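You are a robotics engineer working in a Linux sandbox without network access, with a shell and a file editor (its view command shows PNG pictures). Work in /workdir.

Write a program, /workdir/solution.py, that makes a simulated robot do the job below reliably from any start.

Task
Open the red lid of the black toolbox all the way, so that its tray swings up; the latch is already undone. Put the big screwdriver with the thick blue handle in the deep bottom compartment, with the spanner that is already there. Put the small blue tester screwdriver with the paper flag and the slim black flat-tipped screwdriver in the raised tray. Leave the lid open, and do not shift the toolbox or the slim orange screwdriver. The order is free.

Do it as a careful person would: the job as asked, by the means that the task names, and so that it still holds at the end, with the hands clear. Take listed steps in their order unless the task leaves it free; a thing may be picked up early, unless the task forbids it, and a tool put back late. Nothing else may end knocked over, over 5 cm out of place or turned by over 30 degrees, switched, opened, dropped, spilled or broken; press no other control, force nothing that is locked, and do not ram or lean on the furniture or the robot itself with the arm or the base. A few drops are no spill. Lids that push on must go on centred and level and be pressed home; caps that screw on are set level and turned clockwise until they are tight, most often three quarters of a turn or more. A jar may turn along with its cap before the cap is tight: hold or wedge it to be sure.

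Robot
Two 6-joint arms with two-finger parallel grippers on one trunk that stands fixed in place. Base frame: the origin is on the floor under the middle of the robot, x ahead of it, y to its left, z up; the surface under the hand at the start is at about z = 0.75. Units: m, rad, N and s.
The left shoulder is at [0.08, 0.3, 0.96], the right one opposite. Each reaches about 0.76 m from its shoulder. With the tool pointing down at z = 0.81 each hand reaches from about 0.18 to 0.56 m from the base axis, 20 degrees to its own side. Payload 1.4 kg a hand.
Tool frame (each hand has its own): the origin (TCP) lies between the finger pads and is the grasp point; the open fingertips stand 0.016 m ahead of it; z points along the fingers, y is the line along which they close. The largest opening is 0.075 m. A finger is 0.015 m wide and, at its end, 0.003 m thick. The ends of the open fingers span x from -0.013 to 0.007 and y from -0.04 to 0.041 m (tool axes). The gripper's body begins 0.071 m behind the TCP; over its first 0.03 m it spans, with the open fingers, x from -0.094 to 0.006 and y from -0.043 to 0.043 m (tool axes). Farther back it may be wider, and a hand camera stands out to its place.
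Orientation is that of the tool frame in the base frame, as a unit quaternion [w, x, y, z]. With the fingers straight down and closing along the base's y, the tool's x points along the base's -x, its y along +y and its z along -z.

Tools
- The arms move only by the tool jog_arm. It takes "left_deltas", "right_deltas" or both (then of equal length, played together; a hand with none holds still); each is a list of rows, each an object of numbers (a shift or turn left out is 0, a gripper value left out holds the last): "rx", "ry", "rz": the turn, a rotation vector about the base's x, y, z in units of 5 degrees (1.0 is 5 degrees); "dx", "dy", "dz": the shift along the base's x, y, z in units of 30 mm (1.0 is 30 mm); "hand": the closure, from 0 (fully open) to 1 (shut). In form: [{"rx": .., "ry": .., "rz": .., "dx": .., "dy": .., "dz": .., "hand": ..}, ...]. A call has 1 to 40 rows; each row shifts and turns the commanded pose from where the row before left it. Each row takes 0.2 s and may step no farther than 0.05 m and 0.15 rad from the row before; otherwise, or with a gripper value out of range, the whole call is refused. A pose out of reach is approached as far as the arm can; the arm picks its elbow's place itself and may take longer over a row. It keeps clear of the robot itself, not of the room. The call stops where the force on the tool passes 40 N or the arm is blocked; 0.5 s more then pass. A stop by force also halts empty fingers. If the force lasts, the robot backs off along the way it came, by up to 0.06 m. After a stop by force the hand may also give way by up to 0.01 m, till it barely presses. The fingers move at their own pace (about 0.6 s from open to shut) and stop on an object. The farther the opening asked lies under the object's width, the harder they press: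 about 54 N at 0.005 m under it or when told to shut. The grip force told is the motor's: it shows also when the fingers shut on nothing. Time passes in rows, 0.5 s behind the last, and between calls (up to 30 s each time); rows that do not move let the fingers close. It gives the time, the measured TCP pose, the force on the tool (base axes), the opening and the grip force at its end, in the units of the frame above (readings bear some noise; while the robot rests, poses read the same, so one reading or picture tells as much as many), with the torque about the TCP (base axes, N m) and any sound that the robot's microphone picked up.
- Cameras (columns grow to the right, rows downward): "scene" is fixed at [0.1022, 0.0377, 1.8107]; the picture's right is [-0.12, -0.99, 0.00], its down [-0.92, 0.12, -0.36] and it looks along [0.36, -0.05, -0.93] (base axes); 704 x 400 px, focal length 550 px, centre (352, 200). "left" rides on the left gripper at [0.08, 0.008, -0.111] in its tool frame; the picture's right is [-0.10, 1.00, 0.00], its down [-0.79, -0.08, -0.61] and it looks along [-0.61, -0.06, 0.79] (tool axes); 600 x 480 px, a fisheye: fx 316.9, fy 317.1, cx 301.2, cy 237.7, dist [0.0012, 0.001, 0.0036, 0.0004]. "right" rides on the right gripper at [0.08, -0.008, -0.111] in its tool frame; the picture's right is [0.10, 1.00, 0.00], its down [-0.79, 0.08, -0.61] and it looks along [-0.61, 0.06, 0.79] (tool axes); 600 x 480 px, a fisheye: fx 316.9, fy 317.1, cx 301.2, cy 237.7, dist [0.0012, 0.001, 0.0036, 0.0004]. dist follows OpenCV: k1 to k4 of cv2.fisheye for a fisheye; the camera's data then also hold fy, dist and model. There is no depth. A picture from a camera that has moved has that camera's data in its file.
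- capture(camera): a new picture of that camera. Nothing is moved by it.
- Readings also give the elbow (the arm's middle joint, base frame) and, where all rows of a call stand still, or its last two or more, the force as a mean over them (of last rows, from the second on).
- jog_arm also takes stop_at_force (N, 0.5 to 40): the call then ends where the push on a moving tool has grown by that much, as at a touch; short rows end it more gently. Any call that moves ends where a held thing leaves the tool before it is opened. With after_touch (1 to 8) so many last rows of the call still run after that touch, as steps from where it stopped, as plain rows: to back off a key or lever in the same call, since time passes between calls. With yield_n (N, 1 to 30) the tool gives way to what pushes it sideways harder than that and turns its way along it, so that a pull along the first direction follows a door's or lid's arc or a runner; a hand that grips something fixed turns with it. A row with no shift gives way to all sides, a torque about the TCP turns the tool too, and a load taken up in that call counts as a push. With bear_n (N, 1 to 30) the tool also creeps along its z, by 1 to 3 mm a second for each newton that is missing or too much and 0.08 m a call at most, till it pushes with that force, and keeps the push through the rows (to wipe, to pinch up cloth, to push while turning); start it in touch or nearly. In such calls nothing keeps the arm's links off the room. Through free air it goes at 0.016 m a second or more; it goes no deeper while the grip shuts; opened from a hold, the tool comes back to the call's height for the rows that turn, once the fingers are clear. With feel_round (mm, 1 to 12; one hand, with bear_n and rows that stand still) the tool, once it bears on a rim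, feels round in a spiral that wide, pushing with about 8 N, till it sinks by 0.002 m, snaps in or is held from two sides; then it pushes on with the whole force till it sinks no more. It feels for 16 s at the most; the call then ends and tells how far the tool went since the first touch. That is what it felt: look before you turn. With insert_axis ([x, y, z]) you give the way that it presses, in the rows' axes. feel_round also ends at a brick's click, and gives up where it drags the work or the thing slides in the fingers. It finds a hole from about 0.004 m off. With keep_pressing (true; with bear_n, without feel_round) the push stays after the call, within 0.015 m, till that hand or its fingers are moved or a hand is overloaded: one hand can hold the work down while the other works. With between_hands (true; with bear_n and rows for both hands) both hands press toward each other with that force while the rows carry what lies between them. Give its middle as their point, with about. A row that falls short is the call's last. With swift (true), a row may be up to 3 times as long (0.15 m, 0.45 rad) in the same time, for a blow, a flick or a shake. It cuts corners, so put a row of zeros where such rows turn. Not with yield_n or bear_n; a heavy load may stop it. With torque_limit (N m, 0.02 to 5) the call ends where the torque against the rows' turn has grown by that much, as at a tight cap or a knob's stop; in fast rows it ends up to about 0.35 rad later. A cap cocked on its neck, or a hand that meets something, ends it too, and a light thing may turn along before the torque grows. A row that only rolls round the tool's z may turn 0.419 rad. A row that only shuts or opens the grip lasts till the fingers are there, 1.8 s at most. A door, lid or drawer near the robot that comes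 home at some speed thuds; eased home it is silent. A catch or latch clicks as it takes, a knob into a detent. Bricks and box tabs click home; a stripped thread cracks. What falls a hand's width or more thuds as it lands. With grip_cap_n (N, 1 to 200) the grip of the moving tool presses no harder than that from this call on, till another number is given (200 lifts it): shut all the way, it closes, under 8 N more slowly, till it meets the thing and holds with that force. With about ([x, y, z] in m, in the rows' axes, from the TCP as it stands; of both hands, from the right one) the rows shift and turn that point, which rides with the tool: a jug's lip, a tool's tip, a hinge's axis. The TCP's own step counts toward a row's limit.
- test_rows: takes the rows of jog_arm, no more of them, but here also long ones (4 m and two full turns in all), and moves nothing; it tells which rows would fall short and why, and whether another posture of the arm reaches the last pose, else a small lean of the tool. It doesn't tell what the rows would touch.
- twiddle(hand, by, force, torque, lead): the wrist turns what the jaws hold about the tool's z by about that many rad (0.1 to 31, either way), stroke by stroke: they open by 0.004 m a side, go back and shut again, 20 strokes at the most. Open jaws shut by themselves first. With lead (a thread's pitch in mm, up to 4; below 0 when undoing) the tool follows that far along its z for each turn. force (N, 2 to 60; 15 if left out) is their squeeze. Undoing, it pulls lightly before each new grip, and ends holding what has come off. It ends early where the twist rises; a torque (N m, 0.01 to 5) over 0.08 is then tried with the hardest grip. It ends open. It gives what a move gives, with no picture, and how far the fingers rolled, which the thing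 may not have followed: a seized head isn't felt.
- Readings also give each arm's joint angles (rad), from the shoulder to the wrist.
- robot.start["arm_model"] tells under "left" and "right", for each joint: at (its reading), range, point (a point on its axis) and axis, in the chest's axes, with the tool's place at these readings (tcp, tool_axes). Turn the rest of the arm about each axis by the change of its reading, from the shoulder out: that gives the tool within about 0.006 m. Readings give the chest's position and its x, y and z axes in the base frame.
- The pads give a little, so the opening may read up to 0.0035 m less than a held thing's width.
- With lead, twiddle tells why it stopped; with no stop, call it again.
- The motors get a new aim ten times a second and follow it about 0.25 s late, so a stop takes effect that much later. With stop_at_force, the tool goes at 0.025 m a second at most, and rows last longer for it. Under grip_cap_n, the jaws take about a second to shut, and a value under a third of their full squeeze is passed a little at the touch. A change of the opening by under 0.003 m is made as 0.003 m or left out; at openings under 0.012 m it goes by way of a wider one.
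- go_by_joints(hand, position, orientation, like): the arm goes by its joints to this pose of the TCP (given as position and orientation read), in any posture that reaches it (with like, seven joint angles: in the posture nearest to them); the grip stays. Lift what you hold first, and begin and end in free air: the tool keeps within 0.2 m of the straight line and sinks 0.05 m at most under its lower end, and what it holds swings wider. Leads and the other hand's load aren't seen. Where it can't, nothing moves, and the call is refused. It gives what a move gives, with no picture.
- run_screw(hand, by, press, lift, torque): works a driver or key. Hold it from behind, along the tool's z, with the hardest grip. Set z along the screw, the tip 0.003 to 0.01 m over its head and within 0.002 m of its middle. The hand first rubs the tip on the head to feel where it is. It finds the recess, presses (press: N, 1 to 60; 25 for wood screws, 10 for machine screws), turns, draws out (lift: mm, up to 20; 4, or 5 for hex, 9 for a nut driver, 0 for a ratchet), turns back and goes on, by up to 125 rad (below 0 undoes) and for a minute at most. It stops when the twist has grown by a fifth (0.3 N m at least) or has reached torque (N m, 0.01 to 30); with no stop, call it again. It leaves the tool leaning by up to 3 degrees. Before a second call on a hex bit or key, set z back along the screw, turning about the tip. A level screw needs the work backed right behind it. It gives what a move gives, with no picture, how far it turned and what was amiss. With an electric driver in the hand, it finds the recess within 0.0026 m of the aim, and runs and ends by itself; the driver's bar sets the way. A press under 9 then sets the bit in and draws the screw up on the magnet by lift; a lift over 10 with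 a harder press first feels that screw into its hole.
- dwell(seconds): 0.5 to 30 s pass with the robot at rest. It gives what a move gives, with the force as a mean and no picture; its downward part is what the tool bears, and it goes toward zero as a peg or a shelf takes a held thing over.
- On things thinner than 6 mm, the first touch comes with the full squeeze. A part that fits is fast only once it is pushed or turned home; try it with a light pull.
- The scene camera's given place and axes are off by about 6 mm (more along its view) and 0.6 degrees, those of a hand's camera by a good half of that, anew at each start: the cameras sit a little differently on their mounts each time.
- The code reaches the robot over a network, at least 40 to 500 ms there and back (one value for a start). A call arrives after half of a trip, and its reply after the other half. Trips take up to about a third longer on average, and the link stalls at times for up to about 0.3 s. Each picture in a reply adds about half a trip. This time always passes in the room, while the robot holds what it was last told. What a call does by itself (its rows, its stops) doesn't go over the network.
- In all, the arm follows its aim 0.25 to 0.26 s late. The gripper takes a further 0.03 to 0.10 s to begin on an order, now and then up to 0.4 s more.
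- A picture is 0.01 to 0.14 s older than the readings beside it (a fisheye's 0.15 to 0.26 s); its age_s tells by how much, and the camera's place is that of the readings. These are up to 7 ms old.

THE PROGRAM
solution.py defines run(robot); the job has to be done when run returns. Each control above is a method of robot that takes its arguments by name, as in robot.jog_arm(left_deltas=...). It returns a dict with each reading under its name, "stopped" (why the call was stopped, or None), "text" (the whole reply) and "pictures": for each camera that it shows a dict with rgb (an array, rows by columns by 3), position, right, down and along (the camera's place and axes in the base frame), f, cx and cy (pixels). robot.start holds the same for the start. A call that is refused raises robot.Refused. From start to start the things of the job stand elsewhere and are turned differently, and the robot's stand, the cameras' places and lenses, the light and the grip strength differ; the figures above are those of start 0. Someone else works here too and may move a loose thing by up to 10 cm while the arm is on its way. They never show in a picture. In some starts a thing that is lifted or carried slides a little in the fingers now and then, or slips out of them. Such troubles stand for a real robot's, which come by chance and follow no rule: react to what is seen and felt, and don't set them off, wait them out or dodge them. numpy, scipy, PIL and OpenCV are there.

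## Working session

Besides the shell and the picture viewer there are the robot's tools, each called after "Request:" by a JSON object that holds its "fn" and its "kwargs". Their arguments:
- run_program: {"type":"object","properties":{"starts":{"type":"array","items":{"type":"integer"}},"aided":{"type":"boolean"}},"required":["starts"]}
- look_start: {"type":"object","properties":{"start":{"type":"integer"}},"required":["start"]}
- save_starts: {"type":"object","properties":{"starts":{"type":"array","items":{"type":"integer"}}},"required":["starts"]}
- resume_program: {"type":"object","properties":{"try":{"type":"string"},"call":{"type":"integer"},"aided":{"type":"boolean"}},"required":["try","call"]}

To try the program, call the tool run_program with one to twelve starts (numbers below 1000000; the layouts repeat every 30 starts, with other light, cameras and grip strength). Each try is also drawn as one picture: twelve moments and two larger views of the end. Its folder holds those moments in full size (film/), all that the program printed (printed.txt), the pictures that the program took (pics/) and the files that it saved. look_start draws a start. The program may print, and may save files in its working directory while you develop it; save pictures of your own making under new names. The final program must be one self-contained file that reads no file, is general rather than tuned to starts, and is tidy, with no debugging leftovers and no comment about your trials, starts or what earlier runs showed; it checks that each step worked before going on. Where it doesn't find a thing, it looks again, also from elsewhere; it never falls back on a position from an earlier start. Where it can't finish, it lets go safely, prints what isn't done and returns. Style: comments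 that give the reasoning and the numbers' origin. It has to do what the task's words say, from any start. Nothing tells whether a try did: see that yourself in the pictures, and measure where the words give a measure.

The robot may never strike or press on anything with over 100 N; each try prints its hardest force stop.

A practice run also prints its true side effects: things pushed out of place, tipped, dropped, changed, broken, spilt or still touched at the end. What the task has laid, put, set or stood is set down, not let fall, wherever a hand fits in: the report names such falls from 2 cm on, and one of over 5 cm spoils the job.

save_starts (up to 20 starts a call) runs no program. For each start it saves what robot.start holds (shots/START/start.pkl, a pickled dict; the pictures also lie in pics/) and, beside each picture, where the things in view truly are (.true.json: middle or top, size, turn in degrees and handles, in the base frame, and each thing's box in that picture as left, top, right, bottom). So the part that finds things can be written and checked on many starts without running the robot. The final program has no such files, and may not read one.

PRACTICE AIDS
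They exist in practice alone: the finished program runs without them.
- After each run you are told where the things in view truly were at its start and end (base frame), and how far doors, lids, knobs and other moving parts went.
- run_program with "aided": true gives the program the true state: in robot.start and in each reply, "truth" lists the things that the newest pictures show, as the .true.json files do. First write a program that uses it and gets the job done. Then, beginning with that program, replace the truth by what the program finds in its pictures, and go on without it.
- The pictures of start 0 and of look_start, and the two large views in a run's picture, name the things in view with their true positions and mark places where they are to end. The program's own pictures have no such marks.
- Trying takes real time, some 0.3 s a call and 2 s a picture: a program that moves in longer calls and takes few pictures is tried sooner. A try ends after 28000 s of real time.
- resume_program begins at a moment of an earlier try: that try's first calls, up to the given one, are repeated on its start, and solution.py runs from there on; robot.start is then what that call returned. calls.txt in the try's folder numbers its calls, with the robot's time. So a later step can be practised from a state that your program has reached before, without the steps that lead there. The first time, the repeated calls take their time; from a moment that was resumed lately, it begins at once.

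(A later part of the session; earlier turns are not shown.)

Request:
{"fn": "run_program", "kwargs": {"starts": [420000,431131,442262,453393,464524,475655,486786,497917,509048,520179]}}

```text
start 420000: the program ran to its end; ended at 234 s after 116 calls; force stops 0; side effects: none; picture: runs/045_start420000/film.png
truly, at the start (base frame, m): toolbox lid middle [0.539, -0.033, 0.871], turned to -0.0 degrees (shut 0.0, open 120.0); big cross-head screwdriver middle [0.484, 0.204, 0.76], turned -2.0 degrees; mains tester screwdriver middle [0.473, -0.285, 0.756], turned -125.0 degrees; toolbox tray inside top [0.546, -0.058, 0.834], turned -90.0 degrees; slim flat screwdriver middle [0.571, 0.314, 0.755], turned 85.0 degrees; tester flag label middle [0.446, -0.289, 0.754], turned to 4.0 degrees (shut 0.0, open 170.0); slim cross-head screwdriver middle [0.608, -0.433, 0.755], turned 0.0 degrees; toolbox latch middle [0.462, -0.033, 0.81], turned to 160.0 degrees (shut 0.0, open 160.0); toolbox handle middle [0.568, -0.033, 0.88], turned to -0.0 degrees (shut 0.0, open 90.0); toolbox middle [0.536, -0.033, 0.797], turned -90.0 degrees
truly, at the end (base frame, m): toolbox lid middle [0.674, -0.033, 0.897], turned to 120.0 degrees (shut 0.0, open 120.0); big cross-head screwdriver middle [0.502, -0.037, 0.763], turned -96.0 degrees; toolbox bottom top [0.528, -0.033, 0.754], turned -90.0 degrees; mains tester screwdriver middle [0.61, -0.033, 0.868], turned -99.0 degrees; toolbox tray inside top [0.621, -0.058, 0.862], turned -90.0 degrees; slim flat screwdriver middle [0.625, -0.042, 0.867], turned -101.0 degrees; steel parts dish middle [0.38, 0.94, 0.762], turned -90.0 degrees
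truly, parts that move: toolbox lid turns from 0 (shut) to 120 (open) degrees: -0 at the start, -0 to 120 on the way, 120 at the end; tester flag label turns from 0 (shut) to 170 (open) degrees: 4 at the start, -152.1 to 4.1 on the way, -152.1 at the end; toolbox latch turns from 0 (shut) to 160 (open) degrees: 160 at the start, 160 to 160 on the way, 160 at the end; toolbox handle turns from 0 (shut) to 90 (open) degrees: -0 at the start, -0 to -0 on the way, 0 at the end; toolbox tray turns from 0 (shut) to 120 (open) degrees: 120 at the start, 120 to 120 on the way, 120 at the end; right tray link turns from 0 (shut) to 120 (open) degrees: 120 at the start, 120 to 120 on the way, 120 at the end; left tray link turns from 0 (shut) to 120 (open) degrees: 120 at the start, 120 to 120 on the way, 120 at the end
Done: the lid is open and the screwdrivers are in their places.

start 431131: the program ran to its end; ended at 238 s after 112 calls; force stops 0; side effects: none; picture: runs/045_start431131/film.png
truly, at the start (base frame, m): toolbox lid middle [0.416, -0.1, 0.871], turned to -0.0 degrees (shut 0.0, open 120.0); big cross-head screwdriver middle [0.327, 0.176, 0.76], turned -90.0 degrees; mains tester screwdriver middle [0.395, -0.35, 0.756], turned 0.0 degrees; toolbox tray inside top [0.423, -0.125, 0.834], turned -90.0 degrees; slim flat screwdriver middle [0.543, 0.21, 0.755], turned -88.0 degrees; tester flag label middle [0.413, -0.37, 0.754], turned to 4.0 degrees (shut 0.0, open 170.0); toolbox handle middle [0.445, -0.1, 0.88], turned to -0.0 degrees (shut 0.0, open 90.0); toolbox latch middle [0.339, -0.1, 0.81], turned to 160.0 degrees (shut 0.0, open 160.0); toolbox middle [0.413, -0.1, 0.797], turned -90.0 degrees; slim cross-head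 screwdriver middle [0.485, -0.5, 0.755], turned 0.0 degrees
truly, at the end (base frame, m): toolbox lid middle [0.551, -0.1, 0.897], turned to 120.0 degrees (shut 0.0, open 120.0); big cross-head screwdriver middle [0.397, -0.102, 0.768], turned -86.0 degrees; toolbox bottom top [0.405, -0.1, 0.754], turned -90.0 degrees; mains tester screwdriver middle [0.519, -0.111, 0.868], turned 85.0 degrees; toolbox tray inside top [0.498, -0.125, 0.862], turned -90.0 degrees; slim flat screwdriver middle [0.496, -0.109, 0.867], turned -88.0 degrees; slim cross-head screwdriver middle [0.485, -0.5, 0.755], turned 0.0 degrees
truly, parts that move: toolbox lid turns from 0 (shut) to 120 (open) degrees: -0 at the start, -0 to 120 on the way, 120 at the end; tester flag label turns from 0 (shut) to 170 (open) degrees: 4 at the start, -55.5 to 4.1 on the way, -55.5 at the end; toolbox handle turns from 0 (shut) to 90 (open) degrees: -0 at the start, -0 to -0 on the way, 0 at the end; toolbox latch turns from 0 (shut) to 160 (open) degrees: 160 at the start, 160 to 160 on the way, 160 at the end; toolbox tray turns from 0 (shut) to 120 (open) degrees: 120 at the start, 120 to 120 on the way, 120 at the end; right tray link turns from 0 (shut) to 120 (open) degrees: 120 at the start, 120 to 120 on the way, 120 at the end; left tray link turns from 0 (shut) to 120 (open) degrees: 120 at the start, 120 to 120 on the way, 120 at the end
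Done: the lid is open and the screwdrivers are in their places.

start 442262: the program ran to its end; ended at 258 s after 118 calls; force stops 0; side effects: none; picture: runs/045_start442262/film.png
truly, at the start (base frame, m): toolbox lid middle [0.489, -0.215, 0.871], turned to -0.0 degrees (shut 0.0, open 120.0); big cross-head screwdriver middle [0.425, 0.024, 0.76], turned 56.0 degrees; mains tester screwdriver middle [0.445, -0.466, 0.756], turned -118.0 degrees; toolbox tray inside top [0.496, -0.24, 0.834], turned -90.0 degrees; slim flat screwdriver middle [0.519, 0.077, 0.755], turned 82.0 degrees; toolbox latch middle [0.412, -0.215, 0.81], turned to 160.0 degrees (shut 0.0, open 160.0); toolbox handle middle [0.518, -0.215, 0.88], turned to -0.0 degrees (shut 0.0, open 90.0); toolbox middle [0.486, -0.215, 0.797], turned -90.0 degrees; tester flag label middle [0.419, -0.473, 0.754], turned to 4.0 degrees (shut 0.0, open 170.0); slim cross-head screwdriver middle [0.558, -0.615, 0.755], turned 0.0 degrees; right cable port cover middle [0.75, -0.399, 0.738], turned -90.0 degrees
truly, at the end (base frame, m): toolbox lid middle [0.624, -0.215, 0.897], turned to 120.0 degrees (shut 0.0, open 120.0); big cross-head screwdriver middle [0.466, -0.216, 0.766], turned -92.0 degrees; toolbox bottom top [0.478, -0.215, 0.754], turned -90.0 degrees; mains tester screwdriver middle [0.576, -0.234, 0.868], turned -92.0 degrees; toolbox tray inside top [0.571, -0.24, 0.862], turned -90.0 degrees; slim flat screwdriver middle [0.558, -0.228, 0.867], turned -92.0 degrees; slim cross-head screwdriver middle [0.558, -0.615, 0.755], turned 0.0 degrees
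truly, parts that move: toolbox lid turns from 0 (shut) to 120 (open) degrees: -0 at the start, -0 to 120 on the way, 120 at the end; toolbox latch turns from 0 (shut) to 160 (open) degrees: 160 at the start, 160 to 160 on the way, 160 at the end; toolbox handle turns from 0 (shut) to 90 (open) degrees: -0 at the start, -0 to -0 on the way, 0 at the end; tester flag label turns from 0 (shut) to 170 (open) degrees: 4 at the start, -11.1 to 4.1 on the way, -11.1 at the end; toolbox tray turns from 0 (shut) to 120 (open) degrees: 120 at the start, 120 to 120 on the way, 120 at the end; right tray link turns from 0 (shut) to 120 (open) degrees: 120 at the start, 120 to 120 on the way, 120 at the end; left tray link turns from 0 (shut) to 120 (open) degrees: 120 at the start, 120 to 120 on the way, 120 at the end
Done: the lid is open and the screwdrivers are in their places.

start 453393: the program ran to its end; ended at 238 s after 121 calls; force stops 0; side effects: none; picture: runs/045_start453393/film.png
truly, at the start (base frame, m): toolbox lid middle [0.459, -0.05, 0.871], turned to -0.0 degrees (shut 0.0, open 120.0); big cross-head screwdriver middle [0.37, 0.226, 0.76], turned -90.0 degrees; mains tester screwdriver middle [0.567, -0.282, 0.756], turned 11.0 degrees; toolbox tray inside top [0.466, -0.075, 0.834], turned -90.0 degrees; slim flat screwdriver middle [0.488, 0.252, 0.755], turned 38.0 degrees; slim cross-head screwdriver middle [0.528, -0.45, 0.755], turned 0.0 degrees; tester flag label middle [0.589, -0.298, 0.754], turned to 4.0 degrees (shut 0.0, open 170.0); toolbox latch middle [0.382, -0.05, 0.81], turned to 160.0 degrees (shut 0.0, open 160.0); toolbox handle middle [0.488, -0.05, 0.88], turned to -0.0 degrees (shut 0.0, open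 90.0); toolbox middle [0.456, -0.05, 0.797], turned -90.0 degrees; right cable port cover middle [0.8, -0.399, 0.738], turned -90.0 degrees
truly, at the end (base frame, m): toolbox lid middle [0.594, -0.05, 0.897], turned to 120.0 degrees (shut 0.0, open 120.0); big cross-head screwdriver middle [0.435, -0.046, 0.763], turned -96.0 degrees; toolbox bottom top [0.448, -0.05, 0.754], turned -90.0 degrees; mains tester screwdriver middle [0.536, -0.067, 0.868], turned 89.0 degrees; toolbox tray inside top [0.541, -0.075, 0.862], turned -90.0 degrees; slim flat screwdriver middle [0.555, -0.065, 0.867], turned -86.0 degrees
truly, parts that move: toolbox lid turns from 0 (shut) to 120 (open) degrees: -0 at the start, -0 to 120 on the way, 120 at the end; tester flag label turns from 0 (shut) to 170 (open) degrees: 4 at the start, 3.7 to 4.1 on the way, 3.7 at the end; toolbox latch turns from 0 (shut) to 160 (open) degrees: 160 at the start, 160 to 160 on the way, 160 at the end; toolbox handle turns from 0 (shut) to 90 (open) degrees: -0 at the start, -0 to -0 on the way, 0 at the end; toolbox tray turns from 0 (shut) to 120 (open) degrees: 120 at the start, 120 to 120 on the way, 120 at the end; left tray link turns from 0 (shut) to 120 (open) degrees: 120 at the start, 120 to 120 on the way, 120 at the end; right tray link turns from 0 (shut) to 120 (open) degrees: 120 at the start, 120 to 120 on the way, 120 at the end
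Done: the lid is open and the screwdrivers are in their places.

start 464524: the program ran to its end; ended at 245 s after 123 calls; force stops 0; side effects: none; picture: runs/045_start464524/film.png
truly, at the start (base frame, m): toolbox lid middle [0.539, -0.077, 0.871], turned to -0.0 degrees (shut 0.0, open 120.0); big cross-head screwdriver middle [0.452, 0.332, 0.76], turned -90.0 degrees; mains tester screwdriver middle [0.596, -0.416, 0.756], turned 165.0 degrees; toolbox tray inside top [0.546, -0.102, 0.834], turned -90.0 degrees; slim flat screwdriver middle [0.636, 0.252, 0.755], turned -18.0 degrees; toolbox latch middle [0.462, -0.077, 0.81], turned to 160.0 degrees (shut 0.0, open 160.0); tester flag label middle [0.583, -0.392, 0.754], turned to 4.0 degrees (shut 0.0, open 170.0); toolbox handle middle [0.568, -0.077, 0.88], turned to -0.0 degrees (shut 0.0, open 90.0); toolbox middle [0.536, -0.077, 0.797], turned -90.0 degrees; slim cross-head screwdriver middle [0.608, -0.477, 0.755], turned 0.0 degrees; right cable port cover middle [0.8, -0.349, 0.738], turned -90.0 degrees
truly, at the end (base frame, m): toolbox lid middle [0.674, -0.077, 0.897], turned to 120.0 degrees (shut 0.0, open 120.0); big cross-head screwdriver middle [0.503, -0.055, 0.763], turned -95.0 degrees; toolbox bottom top [0.528, -0.077, 0.754], turned -90.0 degrees; mains tester screwdriver middle [0.624, -0.107, 0.868], turned -86.0 degrees; toolbox tray inside top [0.621, -0.102, 0.862], turned -90.0 degrees; slim flat screwdriver middle [0.634, -0.087, 0.867], turned -89.0 degrees
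truly, parts that move: toolbox lid turns from 0 (shut) to 120 (open) degrees: -0 at the start, -0 to 120 on the way, 120 at the end; toolbox latch turns from 0 (shut) to 160 (open) degrees: 160 at the start, 160 to 160 on the way, 160 at the end; tester flag label turns from 0 (shut) to 170 (open) degrees: 4 at the start, -63.1 to 4.1 on the way, -63 at the end; toolbox handle turns from 0 (shut) to 90 (open) degrees: -0 at the start, -0 to -0 on the way, 0 at the end; toolbox tray turns from 0 (shut) to 120 (open) degrees: 120 at the start, 120 to 120 on the way, 120 at the end; left tray link turns from 0 (shut) to 120 (open) degrees: 120 at the start, 120 to 120 on the way, 120 at the end; right tray link turns from 0 (shut) to 120 (open) degrees: 120 at the start, 120 to 120 on the way, 120 at the end
Setback: no way was found to carry the slim black screwdriver.
Done: the lid is open and the screwdrivers are in their places.

start 475655: the program ran to its end; ended at 268 s after 118 calls; force stops 0; side effects: none; picture: runs/045_start475655/film.png
truly, at the start (base frame, m): toolbox lid middle [0.455, -0.05, 0.871], turned to -0.0 degrees (shut 0.0, open 120.0); big cross-head screwdriver middle [0.366, 0.226, 0.76], turned -90.0 degrees; mains tester screwdriver middle [0.539, -0.399, 0.756], turned 164.0 degrees; toolbox tray inside top [0.462, -0.075, 0.834], turned -90.0 degrees; slim flat screwdriver middle [0.576, 0.219, 0.755], turned -92.0 degrees; tester flag label middle [0.527, -0.374, 0.754], turned to 4.0 degrees (shut 0.0, open 170.0); slim cross-head screwdriver middle [0.524, -0.45, 0.755], turned 0.0 degrees; toolbox latch middle [0.378, -0.05, 0.81], turned to 160.0 degrees (shut 0.0, open 160.0); toolbox handle middle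 [0.484, -0.05, 0.88], turned to -0.0 degrees (shut 0.0, open 90.0); toolbox middle [0.452, -0.05, 0.797], turned -90.0 degrees; right cable port cover middle [0.8, -0.399, 0.738], turned -90.0 degrees
truly, at the end (base frame, m): toolbox lid middle [0.59, -0.05, 0.897], turned to 120.0 degrees (shut 0.0, open 120.0); big cross-head screwdriver middle [0.433, -0.052, 0.768], turned -88.0 degrees; toolbox bottom top [0.444, -0.05, 0.754], turned -90.0 degrees; mains tester screwdriver middle [0.535, -0.073, 0.868], turned -89.0 degrees; toolbox tray inside top [0.537, -0.075, 0.862], turned -90.0 degrees; slim flat screwdriver middle [0.548, -0.067, 0.866], turned -93.0 degrees
truly, parts that move: toolbox lid turns from 0 (shut) to 120 (open) degrees: -0 at the start, -0 to 120 on the way, 120 at the end; tester flag label turns from 0 (shut) to 170 (open) degrees: 4 at the start, -120.4 to 4.1 on the way, -119.4 at the end; toolbox latch turns from 0 (shut) to 160 (open) degrees: 160 at the start, 160 to 160 on the way, 160 at the end; toolbox handle turns from 0 (shut) to 90 (open) degrees: -0 at the start, -0 to -0 on the way, 0 at the end; toolbox tray turns from 0 (shut) to 120 (open) degrees: 120 at the start, 120 to 120 on the way, 120 at the end; left tray link turns from 0 (shut) to 120 (open) degrees: 120 at the start, 120 to 120 on the way, 120 at the end; right tray link turns from 0 (shut) to 120 (open) degrees: 120 at the start, 120 to 120 on the way, 120 at the end
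Done: the lid is open and the screwdrivers are in their places.

start 486786: the program ran to its end; ended at 269 s after 139 calls; force stops 0; side effects: none; picture: runs/045_start486786/film.png
truly, at the start (base frame, m): toolbox lid middle [0.589, -0.16, 0.871], turned to -0.0 degrees (shut 0.0, open 120.0); big cross-head screwdriver middle [0.583, 0.035, 0.76], turned 20.0 degrees; mains tester screwdriver middle [0.67, -0.402, 0.756], turned 61.0 degrees; toolbox tray inside top [0.596, -0.185, 0.834], turned -90.0 degrees; slim flat screwdriver middle [0.656, 0.122, 0.755], turned 158.0 degrees; toolbox latch middle [0.512, -0.16, 0.81], turned to 160.0 degrees (shut 0.0, open 160.0); toolbox middle [0.586, -0.16, 0.797], turned -90.0 degrees; toolbox handle middle [0.618, -0.16, 0.88], turned to -0.0 degrees (shut 0.0, open 90.0); tester flag label middle [0.696, -0.396, 0.754], turned to 4.0 degrees (shut 0.0, open 170.0); slim cross-head screwdriver middle [0.658, -0.56, 0.755], turned 0.0 degrees
truly, at the end (base frame, m): toolbox lid middle [0.724, -0.16, 0.897], turned to 120.0 degrees (shut 0.0, open 120.0); big cross-head screwdriver middle [0.556, -0.153, 0.763], turned 89.0 degrees; toolbox bottom top [0.578, -0.16, 0.754], turned -90.0 degrees; mains tester screwdriver middle [0.682, -0.184, 0.868], turned 93.0 degrees; toolbox tray inside top [0.671, -0.185, 0.862], turned -90.0 degrees; slim flat screwdriver middle [0.697, -0.182, 0.867], turned 90.0 degrees
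truly, parts that move: toolbox lid turns from 0 (shut) to 120 (open) degrees: -0 at the start, -0 to 120 on the way, 120 at the end; toolbox latch turns from 0 (shut) to 160 (open) degrees: 160 at the start, 160 to 160 on the way, 160 at the end; toolbox handle turns from 0 (shut) to 90 (open) degrees: -0 at the start, -0 to -0 on the way, 0 at the end; tester flag label turns from 0 (shut) to 170 (open) degrees: 4 at the start, -170.2 to 4 on the way, -170.2 at the end; left tray link turns from 0 (shut) to 120 (open) degrees: 120 at the start, 120 to 120 on the way, 120 at the end; toolbox tray turns from 0 (shut) to 120 (open) degrees: 120 at the start, 120 to 120 on the way, 120 at the end; right tray link turns from 0 (shut) to 120 (open) degrees: 120 at the start, 120 to 120 on the way, 120 at the end
Done: the lid is open and the screwdrivers are in their places.

start 497917: the program ran to its end; ended at 277 s after 141 calls; force stops 0; side effects: none; picture: runs/045_start497917/film.png
truly, at the start (base frame, m): toolbox lid middle [0.589, -0.195, 0.871], turned to -0.0 degrees (shut 0.0, open 120.0); big cross-head screwdriver middle [0.532, 0.174, 0.76], turned 93.0 degrees; mains tester screwdriver middle [0.54, -0.452, 0.756], turned -171.0 degrees; toolbox tray inside top [0.596, -0.22, 0.834], turned -90.0 degrees; slim flat screwdriver middle [0.67, 0.035, 0.755], turned 29.0 degrees; toolbox latch middle [0.512, -0.195, 0.81], turned to 160.0 degrees (shut 0.0, open 160.0); tester flag label middle [0.519, -0.435, 0.754], turned to 4.0 degrees (shut 0.0, open 170.0); toolbox middle [0.586, -0.195, 0.797], turned -90.0 degrees; toolbox handle middle [0.618, -0.195, 0.88], turned to -0.0 degrees (shut 0.0, open 90.0); slim cross-head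 screwdriver middle [0.658, -0.595, 0.755], turned 0.0 degrees
truly, at the end (base frame, m): toolbox lid middle [0.724, -0.195, 0.897], turned to 120.0 degrees (shut 0.0, open 120.0); big cross-head screwdriver middle [0.557, -0.184, 0.763], turned 89.0 degrees; toolbox bottom top [0.578, -0.195, 0.754], turned -90.0 degrees; mains tester screwdriver middle [0.67, -0.221, 0.868], turned -91.0 degrees; toolbox tray inside top [0.671, -0.22, 0.862], turned -90.0 degrees; slim flat screwdriver middle [0.687, -0.202, 0.867], turned 86.0 degrees
truly, parts that move: toolbox lid turns from 0 (shut) to 120 (open) degrees: -0 at the start, -0 to 120 on the way, 120 at the end; toolbox latch turns from 0 (shut) to 160 (open) degrees: 160 at the start, 160 to 160 on the way, 160 at the end; tester flag label turns from 0 (shut) to 170 (open) degrees: 4 at the start, -61.4 to 4.1 on the way, -61.3 at the end; toolbox handle turns from 0 (shut) to 90 (open) degrees: -0 at the start, -0 to 0.1 on the way, 0.1 at the end; left tray link turns from 0 (shut) to 120 (open) degrees: 120 at the start, 120 to 120 on the way, 120 at the end; toolbox tray turns from 0 (shut) to 120 (open) degrees: 120 at the start, 120 to 120 on the way, 120 at the end; right tray link turns from 0 (shut) to 120 (open) degrees: 120 at the start, 120 to 120 on the way, 120 at the end
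Done: the lid is open and the screwdrivers are in their places.

start 509048: the program ran to its end; ended at 320 s after 155 calls; force stops 0; side effects: none; picture: runs/045_start509048/film.png
truly, at the start (base frame, m): toolbox lid middle [0.539, -0.037, 0.871], turned to -0.0 degrees (shut 0.0, open 120.0); big cross-head screwdriver middle [0.471, 0.254, 0.76], turned 156.0 degrees; mains tester screwdriver middle [0.628, -0.273, 0.756], turned 55.0 degrees; toolbox tray inside top [0.546, -0.062, 0.834], turned -90.0 degrees; slim flat screwdriver middle [0.551, 0.154, 0.755], turned -31.0 degrees; slim cross-head screwdriver middle [0.608, -0.437, 0.755], turned 0.0 degrees; toolbox latch middle [0.462, -0.037, 0.81], turned to 160.0 degrees (shut 0.0, open 160.0); tester flag label middle [0.655, -0.269, 0.754], turned to 4.0 degrees (shut 0.0, open 170.0); toolbox handle middle [0.568, -0.037, 0.88], turned to -0.0 degrees (shut 0.0, open 90.0); toolbox middle [0.536, -0.037, 0.797], turned -90.0 degrees; right cable port cover middle [0.8, -0.349, 0.738], turned -90.0 degrees
truly, at the end (base frame, m): toolbox lid middle [0.674, -0.037, 0.897], turned to 120.0 degrees (shut 0.0, open 120.0); big cross-head screwdriver middle [0.517, -0.038, 0.772], turned 103.0 degrees; toolbox bottom top [0.528, -0.037, 0.754], turned -90.0 degrees; mains tester screwdriver middle [0.621, -0.066, 0.868], turned 94.0 degrees; toolbox tray inside top [0.621, -0.062, 0.862], turned -90.0 degrees; slim flat screwdriver middle [0.645, -0.043, 0.867], turned -92.0 degrees
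truly, parts that move: toolbox lid turns from 0 (shut) to 120 (open) degrees: -0 at the start, -0 to 120 on the way, 120 at the end; toolbox latch turns from 0 (shut) to 160 (open) degrees: 160 at the start, 160 to 160 on the way, 160 at the end; tester flag label turns from 0 (shut) to 170 (open) degrees: 4 at the start, -13.1 to 4.1 on the way, -13.1 at the end; toolbox handle turns from 0 (shut) to 90 (open) degrees: -0 at the start, -0 to -0 on the way, 0 at the end; left tray link turns from 0 (shut) to 120 (open) degrees: 120 at the start, 120 to 120 on the way, 120 at the end; toolbox tray turns from 0 (shut) to 120 (open) degrees: 120 at the start, 120 to 120 on the way, 120 at the end; right tray link turns from 0 (shut) to 120 (open) degrees: 120 at the start, 120 to 120 on the way, 120 at the end
Setback: no way was found to carry the slim black screwdriver.
Done: the lid is open and the screwdrivers are in their places.

start 520179: the program ran to its end; ended at 236 s after 122 calls; force stops 0; side effects: none; picture: runs/045_start520179/film.png
truly, at the start (base frame, m): toolbox lid middle [0.484, 0.0, 0.871], turned to -0.0 degrees (shut 0.0, open 120.0); big cross-head screwdriver middle [0.395, 0.276, 0.76], turned -90.0 degrees; mains tester screwdriver middle [0.53, -0.246, 0.756], turned 138.0 degrees; toolbox tray inside top [0.491, -0.025, 0.834], turned -90.0 degrees; slim flat screwdriver middle [0.654, 0.312, 0.755], turned 61.0 degrees; tester flag label middle [0.529, -0.219, 0.754], turned to 4.0 degrees (shut 0.0, open 170.0); slim cross-head screwdriver middle [0.553, -0.4, 0.755], turned 0.0 degrees; toolbox latch middle [0.407, 0.0, 0.81], turned to 160.0 degrees (shut 0.0, open 160.0); toolbox handle middle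 [0.513, 0.0, 0.88], turned to -0.0 degrees (shut 0.0, open 90.0); toolbox middle [0.481, 0.0, 0.797], turned -90.0 degrees
truly, at the end (base frame, m): toolbox lid middle [0.619, 0.0, 0.897], turned to 120.0 degrees (shut 0.0, open 120.0); big cross-head screwdriver middle [0.459, -0.004, 0.768], turned -86.0 degrees; toolbox bottom top [0.473, 0.0, 0.754], turned -90.0 degrees; mains tester screwdriver middle [0.563, -0.02, 0.868], turned -91.0 degrees; toolbox tray inside top [0.566, -0.025, 0.862], turned -90.0 degrees; slim flat screwdriver middle [0.576, -0.024, 0.866], turned -95.0 degrees
truly, parts that move: toolbox lid turns from 0 (shut) to 120 (open) degrees: -0 at the start, -0 to 120 on the way, 120 at the end; tester flag label turns from 0 (shut) to 170 (open) degrees: 4 at the start, -106.4 to 4.1 on the way, -106.4 at the end; toolbox latch turns from 0 (shut) to 160 (open) degrees: 160 at the start, 160 to 160 on the way, 160 at the end; toolbox handle turns from 0 (shut) to 90 (open) degrees: -0 at the start, -0 to -0 on the way, 0 at the end; toolbox tray turns from 0 (shut) to 120 (open) degrees: 120 at the start, 120 to 120 on the way, 120 at the end; right tray link turns from 0 (shut) to 120 (open) degrees: 120 at the start, 120 to 120 on the way, 120 at the end; left tray link turns from 0 (shut) to 120 (open) degrees: 120 at the start, 120 to 120 on the way, 120 at the end
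Done: the lid is open and the screwdrivers are in their places.
```

```bash
cd /workdir && md5sum solution.py && wc -l solution.py src/*.py && ls && ls -d runs/* 2>/dev/null | tail -5; ls -d */ | head -50
```

```text
acef8a10c520780a3e8980bbfa183e97  solution.py
  1614 solution.py
   313 src/a_geometry.py
   360 src/b_vision.py
   319 src/c_robot.py
   266 src/d_plan.py
   350 src/e_job.py
  3222 total
pics
runs
shots
solution.py
src
start0
tools
runs/045_start475655
runs/045_start486786
runs/045_start497917
runs/045_start509048
runs/045_start520179
pics/
runs/
shots/
src/
start0/
tools/
```

```bash
cd /workdir && cat src/e_job.py
```

```text
# ----------------------------------------------------------------------------------------------------------- the job

PARKED = np.array([1.3, 0.3, 1.3, 1.15, 0, 0])          # swung out to the side, 0.2 m over the table
AHEAD = np.array([0.5, 0.0, TABLE + 0.1])               # the middle of what the hands can reach
ROUNDS = 24                                             # the job takes five if nothing goes wrong
TURNS = 6                                               # tries for each screwdriver, and for the lid
# The table from its near edge to beyond the hands' reach.
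WORK_AREA = np.array([[x, y, TABLE] for x in (0.21, 0.8) for y in (-0.8, 0.8)])
# Where a hand camera looks for what the scene camera misses: beside the box, before it, behind it, farther off, in it.
HAUNTS = np.array([[0, 270, 0], [0, -270, 0], [-190, 0, 0], [170, 200, 0], [170, -200, 0],
                   [-120, 420, 0], [-120, -420, 0], [0, 0, 50]]) * MM


def mirrored(arm, q):
    return q * [arm.side, 1, 1, 1, arm.side, arm.side]


def travel(world, arm, goal):
    if norm(goal - arm.posture()) > 0.03:
        arm.follow(plan_route(world, arm, goal)[0])


def park(world, but=None):
    """One arm works at a time; the other one waits at the side."""
    for arm in world.arms:
        if arm is not but and norm(mirrored(arm, PARKED) - arm.posture()) > 0.2:
            travel(world, arm, mirrored(arm, PARKED))


def clear_the_view(world, arm):
    """Nothing is known yet of what lies under the hand, so it goes straight up before it swings aside."""
    arm.is_aside = True
    arm.calibrate(world.robot.start)
    p, R = arm.pose()
    arm.slide(p + 0.07 * UP, R, 0.02)
    way = np.linspace(arm.posture(), mirrored(arm, PARKED), 19)
    for part in (way[1:9], way[9:]):
        arm.follow(part)
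        if arm.mount_support < 140:                     # of some 150 points: something dark was behind the fingers
            arm.calibrate(world.robot.capture(camera=arm.name))


def look_at_box(world, arm):
    """From the front and 0.4 m away the whole outline is in view, which ties this arm's readings to the box."""
    for distance, elevation in ((0.38, 45 * DEG), (0.45, 60 * DEG)):
        travel(world, arm, view_posture(world, arm, world.from_box(0.08 * UP), distance, elevation)[1])
        if world.look(arm).fits:
            return
    raise Setback(f'the {arm.name} hand does not see the toolbox as expected')


def look_down(world, target, distance, arms):
    """A picture from above target, by that one of these arms which gets there best."""
    ways = [(*view_posture(world, arm, target, distance, 85 * DEG), arm) for arm in arms]
    _, q, arm = min(ways, key=lambda way: way[0])
    park(world, arm)
    if not arm.knows_box:
        look_at_box(world, arm)
    travel(world, arm, q)
    return world.look(arm)


def look_inside(world, arms):
    """From 0.36 m the bottom and the tray together just fit into the part of the picture above the fingers."""
    return look_down(world, world.from_box(np.array([50, 0, 90]) * MM), 0.36, arms)


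def identify(view, tools, bay, centre, reach, enough):
    """Places those of the tools that the view shows in that bay. The best match is settled first, and masked."""
    tools = list(tools)
    while tools:
        (score, middle, heading), tool = max(((spot(view, tool, bay, centre, reach), tool) for tool in tools),
                                             key=lambda match: match[0][0])
        if score < enough:
            break
        tool.bay, tool.middle, tool.heading, tool.score = bay, middle, heading, score
        view.hide_tool(tool)
        tools.remove(tool)


def view_of(world, view, bay):
    """The part of a view in which that bay's floor shows."""
    if bay == TABLETOP:
        view = copy(view) if view.arm else view.through(WORK_AREA, 0)
        world.hide_box(view)
        return view
    for z in (bay.floor + 8, bay.walls[2]):
        view = view.through(world.from_box(bay.corners(z)), 4)
    if view.ground == 'table':
        view.ground = 'box'
    if bay == BOTTOM:
        view.hide(world.from_box(np.vstack([TRAY.corners(TRAY.floor), TRAY.corners(TRAY.walls[2])])), 0)
    return view


def find_on_table(world, view, tools, centre, reach):
    """Places those of the tools that lie within reach of centre. Returns the view of the bare table round them."""
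    view = view_of(world, view, TABLETOP)
    span = np.linspace(-reach, reach, 20) / 2
    view.hide_off_table(vec(centre[0] + span[:, None], centre[1] + span, TABLE))
    for tool in world.tools:
        if tool.bay == TABLETOP and tool not in tools:
            view.hide_tool(tool)
    identify(copy(view), tools, TABLETOP, centre, reach, SURE if view.arm else SEEN)
    return view


def find_in_bay(world, view, tool, bay, earlier):
    """Seeks it in the box: by what has changed since an earlier view if there is one, and otherwise by its colours."""
    view = view_of(world, world.change(view, earlier, bay) if earlier else view, bay)
    identify(view, [tool], bay, world.from_box(bay.corners(0).mean(0)), 0.13, SURE)


def unstowed(world):
    return [tool for tool in world.tools if tool.goal and not world.is_stowed(tool)]


def survey(world):
    """Finds the box and the screwdrivers, with both arms out of the way."""
    park(world)
    view = world.capture()
    if not world.recognise_box(view):
        for arm in world.arms:
            travel(world, arm, view_posture(world, arm, AHEAD, 0.45, 60 * DEG)[1])
            recognised = world.recognise_box(world.capture(arm))
            park(world)
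            if recognised:
                break
        else:
            raise Setback('the toolbox was not recognised')
        world.place(view, world.x)
    # The orange one keeps its place if it is out of sight; the others may have been moved, and must be seen anew.
    for tool in world.tools:
        if tool.goal and tool.bay == TABLETOP:
            tool.bay = None
    held = [arm.tool for arm in world.arms]
    tools = [tool for tool in world.tools if tool.bay in (None, TABLETOP) and tool not in held]
    world.overview = find_on_table(world, view, tools, world.from_box(0 * UP), 0.6)
    world.overview.inland = cv2.distanceTransform(world.overview.free, cv2.DIST_L2, 3)
    for tool in unstowed(world):
        if tool.bay == tool.goal and not tool.score:    # it was laid there, but counts only once it is seen
            find_in_bay(world, view, tool, tool.goal, world.scene)
    world.scene = view


def search_box(world, tool):
    view = look_inside(world, [tool.before.arm] if tool.before else world.arms)
    for other in world.tools:
        if other.bay and 'blue' in other.colour:        # one blue handle is easily taken for the other
            view.hide_tool(other)
    for bay in (tool.goal, BOTTOM if tool.goal == TRAY else TRAY):
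        if not tool.bay:
            find_in_bay(world, view, tool, bay, tool.before)


def hunt(world, tool):
    """Looks for it from close by: where it seemed to be, where it left the hand, and then all round."""
    clues = [place for place in (tool.middle if tool.bay else None, tool.left_at) if place is not None]
    tool.bay = None
    for target in (*clues, *world.from_box(HAUNTS)):
        if (abs(world.to_box(target)[:2] - [0.03, 0]) > [0.095, 0.13]).any():       # not over the box or its tray
            view = look_down(world, target, 0.28, world.arms)
            find_on_table(world, view, [other for other in world.tools if not other.bay], target, 0.2)
        elif tool.left_at is not None:                  # only by way of a hand can it have got in there
            search_box(world, tool)
        if tool.bay:
            return
    raise Setback(f'{tool.name} was not found')


def open_lid(world):
    """Closes in on the catch with a look at each stop, since the fingertip has to hit it within 4 mm."""
    arm, _ = plan_hook(world, world.arms)
    look_at_box(world, arm)
    _, x = plan_hook(world, [arm])                      # now that its errors are known
    arm.set_opening(FULL_OPENING)

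    def pose(point):
        p, R = hook_pose(world, x, point[None])
        return p[0], R[0]

    travel(world, arm, arm.joints(*pose(HOOK_WAIT)))
    for point in (HOOK_WAIT, HOOK_NEAR, HOOK_NEAR):
        arm.settle(*pose(point))
        if not world.look(arm, 60).fits:                # so close, only the front of the box is in view
            raise Setback('the catch is not where it was expected')
    arm.settle(*pose(HOOK_LAST), 0.001)                 # 3 mm short, as friction can bend a 10 mm step by half of it
    arm.slide(*pose(HOOK_IN), 0.005)
    for point in HOOK_ARC:
        arm.slide(*pose(point), 0.007)
    world.is_open = True                                # for the way back; the next survey tells whether it is
    for point in HOOK_PUSH:
        arm.slide(*pose(point), 0.012, free=False)
    arm.slide(*pose(HOOK_PUSH[0] - [0.06, 0, 0]), 0.012)


def touch_down(arm, p, R, down):
    """Lowers the fingertips in steps of 3 mm until they stall 7 mm behind their aim, which takes about 5 N."""
    aimed, reached = -0.012, p[2] - arm.pose()[0][2]    # depths under p
    while aimed < 0.02:
        before, aimed = reached, max(aimed, reached) + 0.003        # a joint that breaks free may run ahead
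        arm.follow([arm.joints(p + aimed * down, R)], free=False)
        reached = p[2] - arm.pose()[0][2]
        if abs(reached - before) < 0.0012 and aimed - reached > 0.007:
            break


def take(world, tool, plan):
    """Goes to the screwdriver, makes sure that it is still there, grips it and lifts it."""
    arm = plan.arm
    park(world, arm)
    if not arm.knows_box:
        look_at_box(world, arm)
    arm.set_opening(spread(tool))
    p, R = grasp_pose(tool, plan.grasp_flip, plan.grasp)
    travel(world, arm, arm.joints(p - STAND_OFF * R[:, 2], R))
    for _ in range(3):
        view = world.look(arm)
        # If it is missing here twice and found again from above each time, it is just hard to see from here.
        if tool.bay == TABLETOP and not world.sight(view_of(world, view, TABLETOP), tool) and tool.tries % 3:
            raise Setback(f'{tool.name} is not where it was seen')
        p, R = grasp_pose(tool, plan.grasp_flip, plan.grasp)
        if norm(p - STAND_OFF * R[:, 2] - arm.pose()[0]) < 0.012:
            break
        arm.settle(p - STAND_OFF * R[:, 2], R, 0.005)
    down = R[:, 2] - (R[:, 2] @ tool.axis()) * tool.axis()      # keeps the handle midway between the fingers
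    down /= -down[2]
    arm.slide(p - 0.025 * down, R)
    arm.settle(p - 0.015 * down, R, 0.003)
    if tool.bay == TRAY:                                # the tray hangs on links and is not to be pressed
        arm.settle(p - 0.002 * down, R)
    else:                                               # heights are known to 5 mm, too little for a slim handle
        touch_down(arm, p, R, down)
        if tool.thickness > 0.02:                       # for a thick one the fingertips need not keep pressing
            arm.slide(*arm.pose())
    arm.close_on(tool.thickness)
    reached, R = arm.pose()
    arm.tool, arm.hold = tool, in_hand(tool, reached + (reached[2] - p[2]) * down, R)
    if not arm.holds():
        arm.tool = None
        arm.set_opening(spread(tool))
    arm.slide(reached - STAND_OFF * R[:, 2], R)
    if arm.tool is None:
        raise Setback(f'{tool.name} was missed')
    tool.bay, tool.tries = None, 0


def check_hold(arm):
    if not arm.holds():
        tool, arm.tool = arm.tool, None
        tool.left_at = np.r_[arm.pose()[0][:2], TABLE]
        raise Setback(f'{tool.name} has left the hand')


def lay(world, plan, just_surveyed=False):
    """Carries what the hand holds to its place, lets go of it there and backs off."""
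    arm, tool = plan.arm, plan.arm.tool

    def pose():
        _, plan.lay = lowest(lambda x: lay_cost(world, arm, tool, arm.hold, plan.bay, plan.lay_flip, x),
                             *lay_range(plan.bay), [plan.lay])
        return lay_pose(world, tool, arm.hold, plan.bay, plan.lay_flip, plan.lay)

    # The way is broken for a look before it gets tight, and again just short of its end.
    check_hold(arm)
    world.look(arm)
    postures, room = plan_route(world, arm, arm.joints(*pose()))
    arm.follow(postures[:np.flatnonzero(room >= min(0.025, room.max()))[-1] + 1])
    check_hold(arm)
    if not world.look(arm).shows_box and plan.bay != TABLETOP and not just_surveyed:
        raise Setback('the toolbox is not where it was expected')
    p, R = pose()
    travel(world, arm, arm.joints(p - 0.015 * R[:, 2], R))
    check_hold(arm)
    world.look(arm)
    p, R = lay_pose(world, tool, arm.hold, plan.bay, plan.lay_flip, plan.lay)
    arm.slide(p, R, 0.006)
    check_hold(arm)
    arm.set_opening(arm.opening() + LET_GO + 0.002)
    arm.tool, tool.bay, tool.score = None, plan.bay, 0.0
    tool.middle, tool.heading = laid(world, tool, plan.bay, plan.lay_flip, plan.lay)
    tool.left_at = tool.middle
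    arm.slide(p - 0.025 * R[:, 2], R, 0.008)


def next_step(world):
    """Does what is due, judging by a fresh look. Returns whether there was anything left to try."""
    for arm in world.arms:
        if not arm.is_aside:
            clear_the_view(world, arm)
        if arm.tool:
            check_hold(arm)
    survey(world)
    for arm in world.arms:
        if arm.tool:
            lay(world, plan_laying(world, arm), just_surveyed=True)
            return True
    if not world.is_open:
        world.lid_turns += 1
        if world.lid_turns <= TURNS:
            open_lid(world)
        return world.lid_turns <= TURNS
    left = [tool for tool in unstowed(world) if tool.turns < TURNS]
    if left:
        # One that was laid but not yet seen comes first; one that keeps failing lets the others go ahead.
        tool = min(left, key=lambda tool: (tool.bay != tool.goal, tool.turns // 3))
        tool.turns += 1
        if tool.bay != TABLETOP or tool.score < SURE or tool.tries:
            hunt(world, tool)
        if not world.is_stowed(tool):
            tool.tries += 1
            plan = plan_carry(world, tool, tool.turns < TURNS - 1)
            if tool.bay == TABLETOP and 'black' in tool.colour:     # in the black box it will show only as a change
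                tool.before = look_inside(world, [plan.arm])
            take(world, tool, plan)
            lay(world, plan)
    return bool(left)


def let_go(arm):
    """The last resort: lowers what the hand holds until it touches, leaves it there and rises again."""
    p, R = arm.pose()
    with suppress(Setback):
        arm.send([{'dz': (TABLE + 0.015 - p[2]) / 0.03 / 40}] * 40, stop_at_force=8)
    arm.set_opening(arm.opening() + LET_GO)
    arm.tool = None
    arm.slide(p, R)


def run(robot):
    """Each round begins with both arms parked and a look from above, which also checks the round before it."""
    world = World(robot)
    for _ in range(ROUNDS):
        try:
            if not next_step(world):
                break
        except Setback as setback:
            print(f'Setback: {setback}.')
    else:                                               # out of rounds in the middle of a step
        with suppress(Setback):
            for arm in world.arms:
                if arm.tool:
                    let_go(arm)
            survey(world)
    undone = [] if world.is_open else ['the lid is not open']
    undone += [f'{tool.name} was not seen in its place' for tool in unstowed(world)]
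    if undone:
        print(f'Not done: {"; ".join(undone)}.')
    else:
        print('Done: the lid is open and the screwdrivers are in their places.')
```

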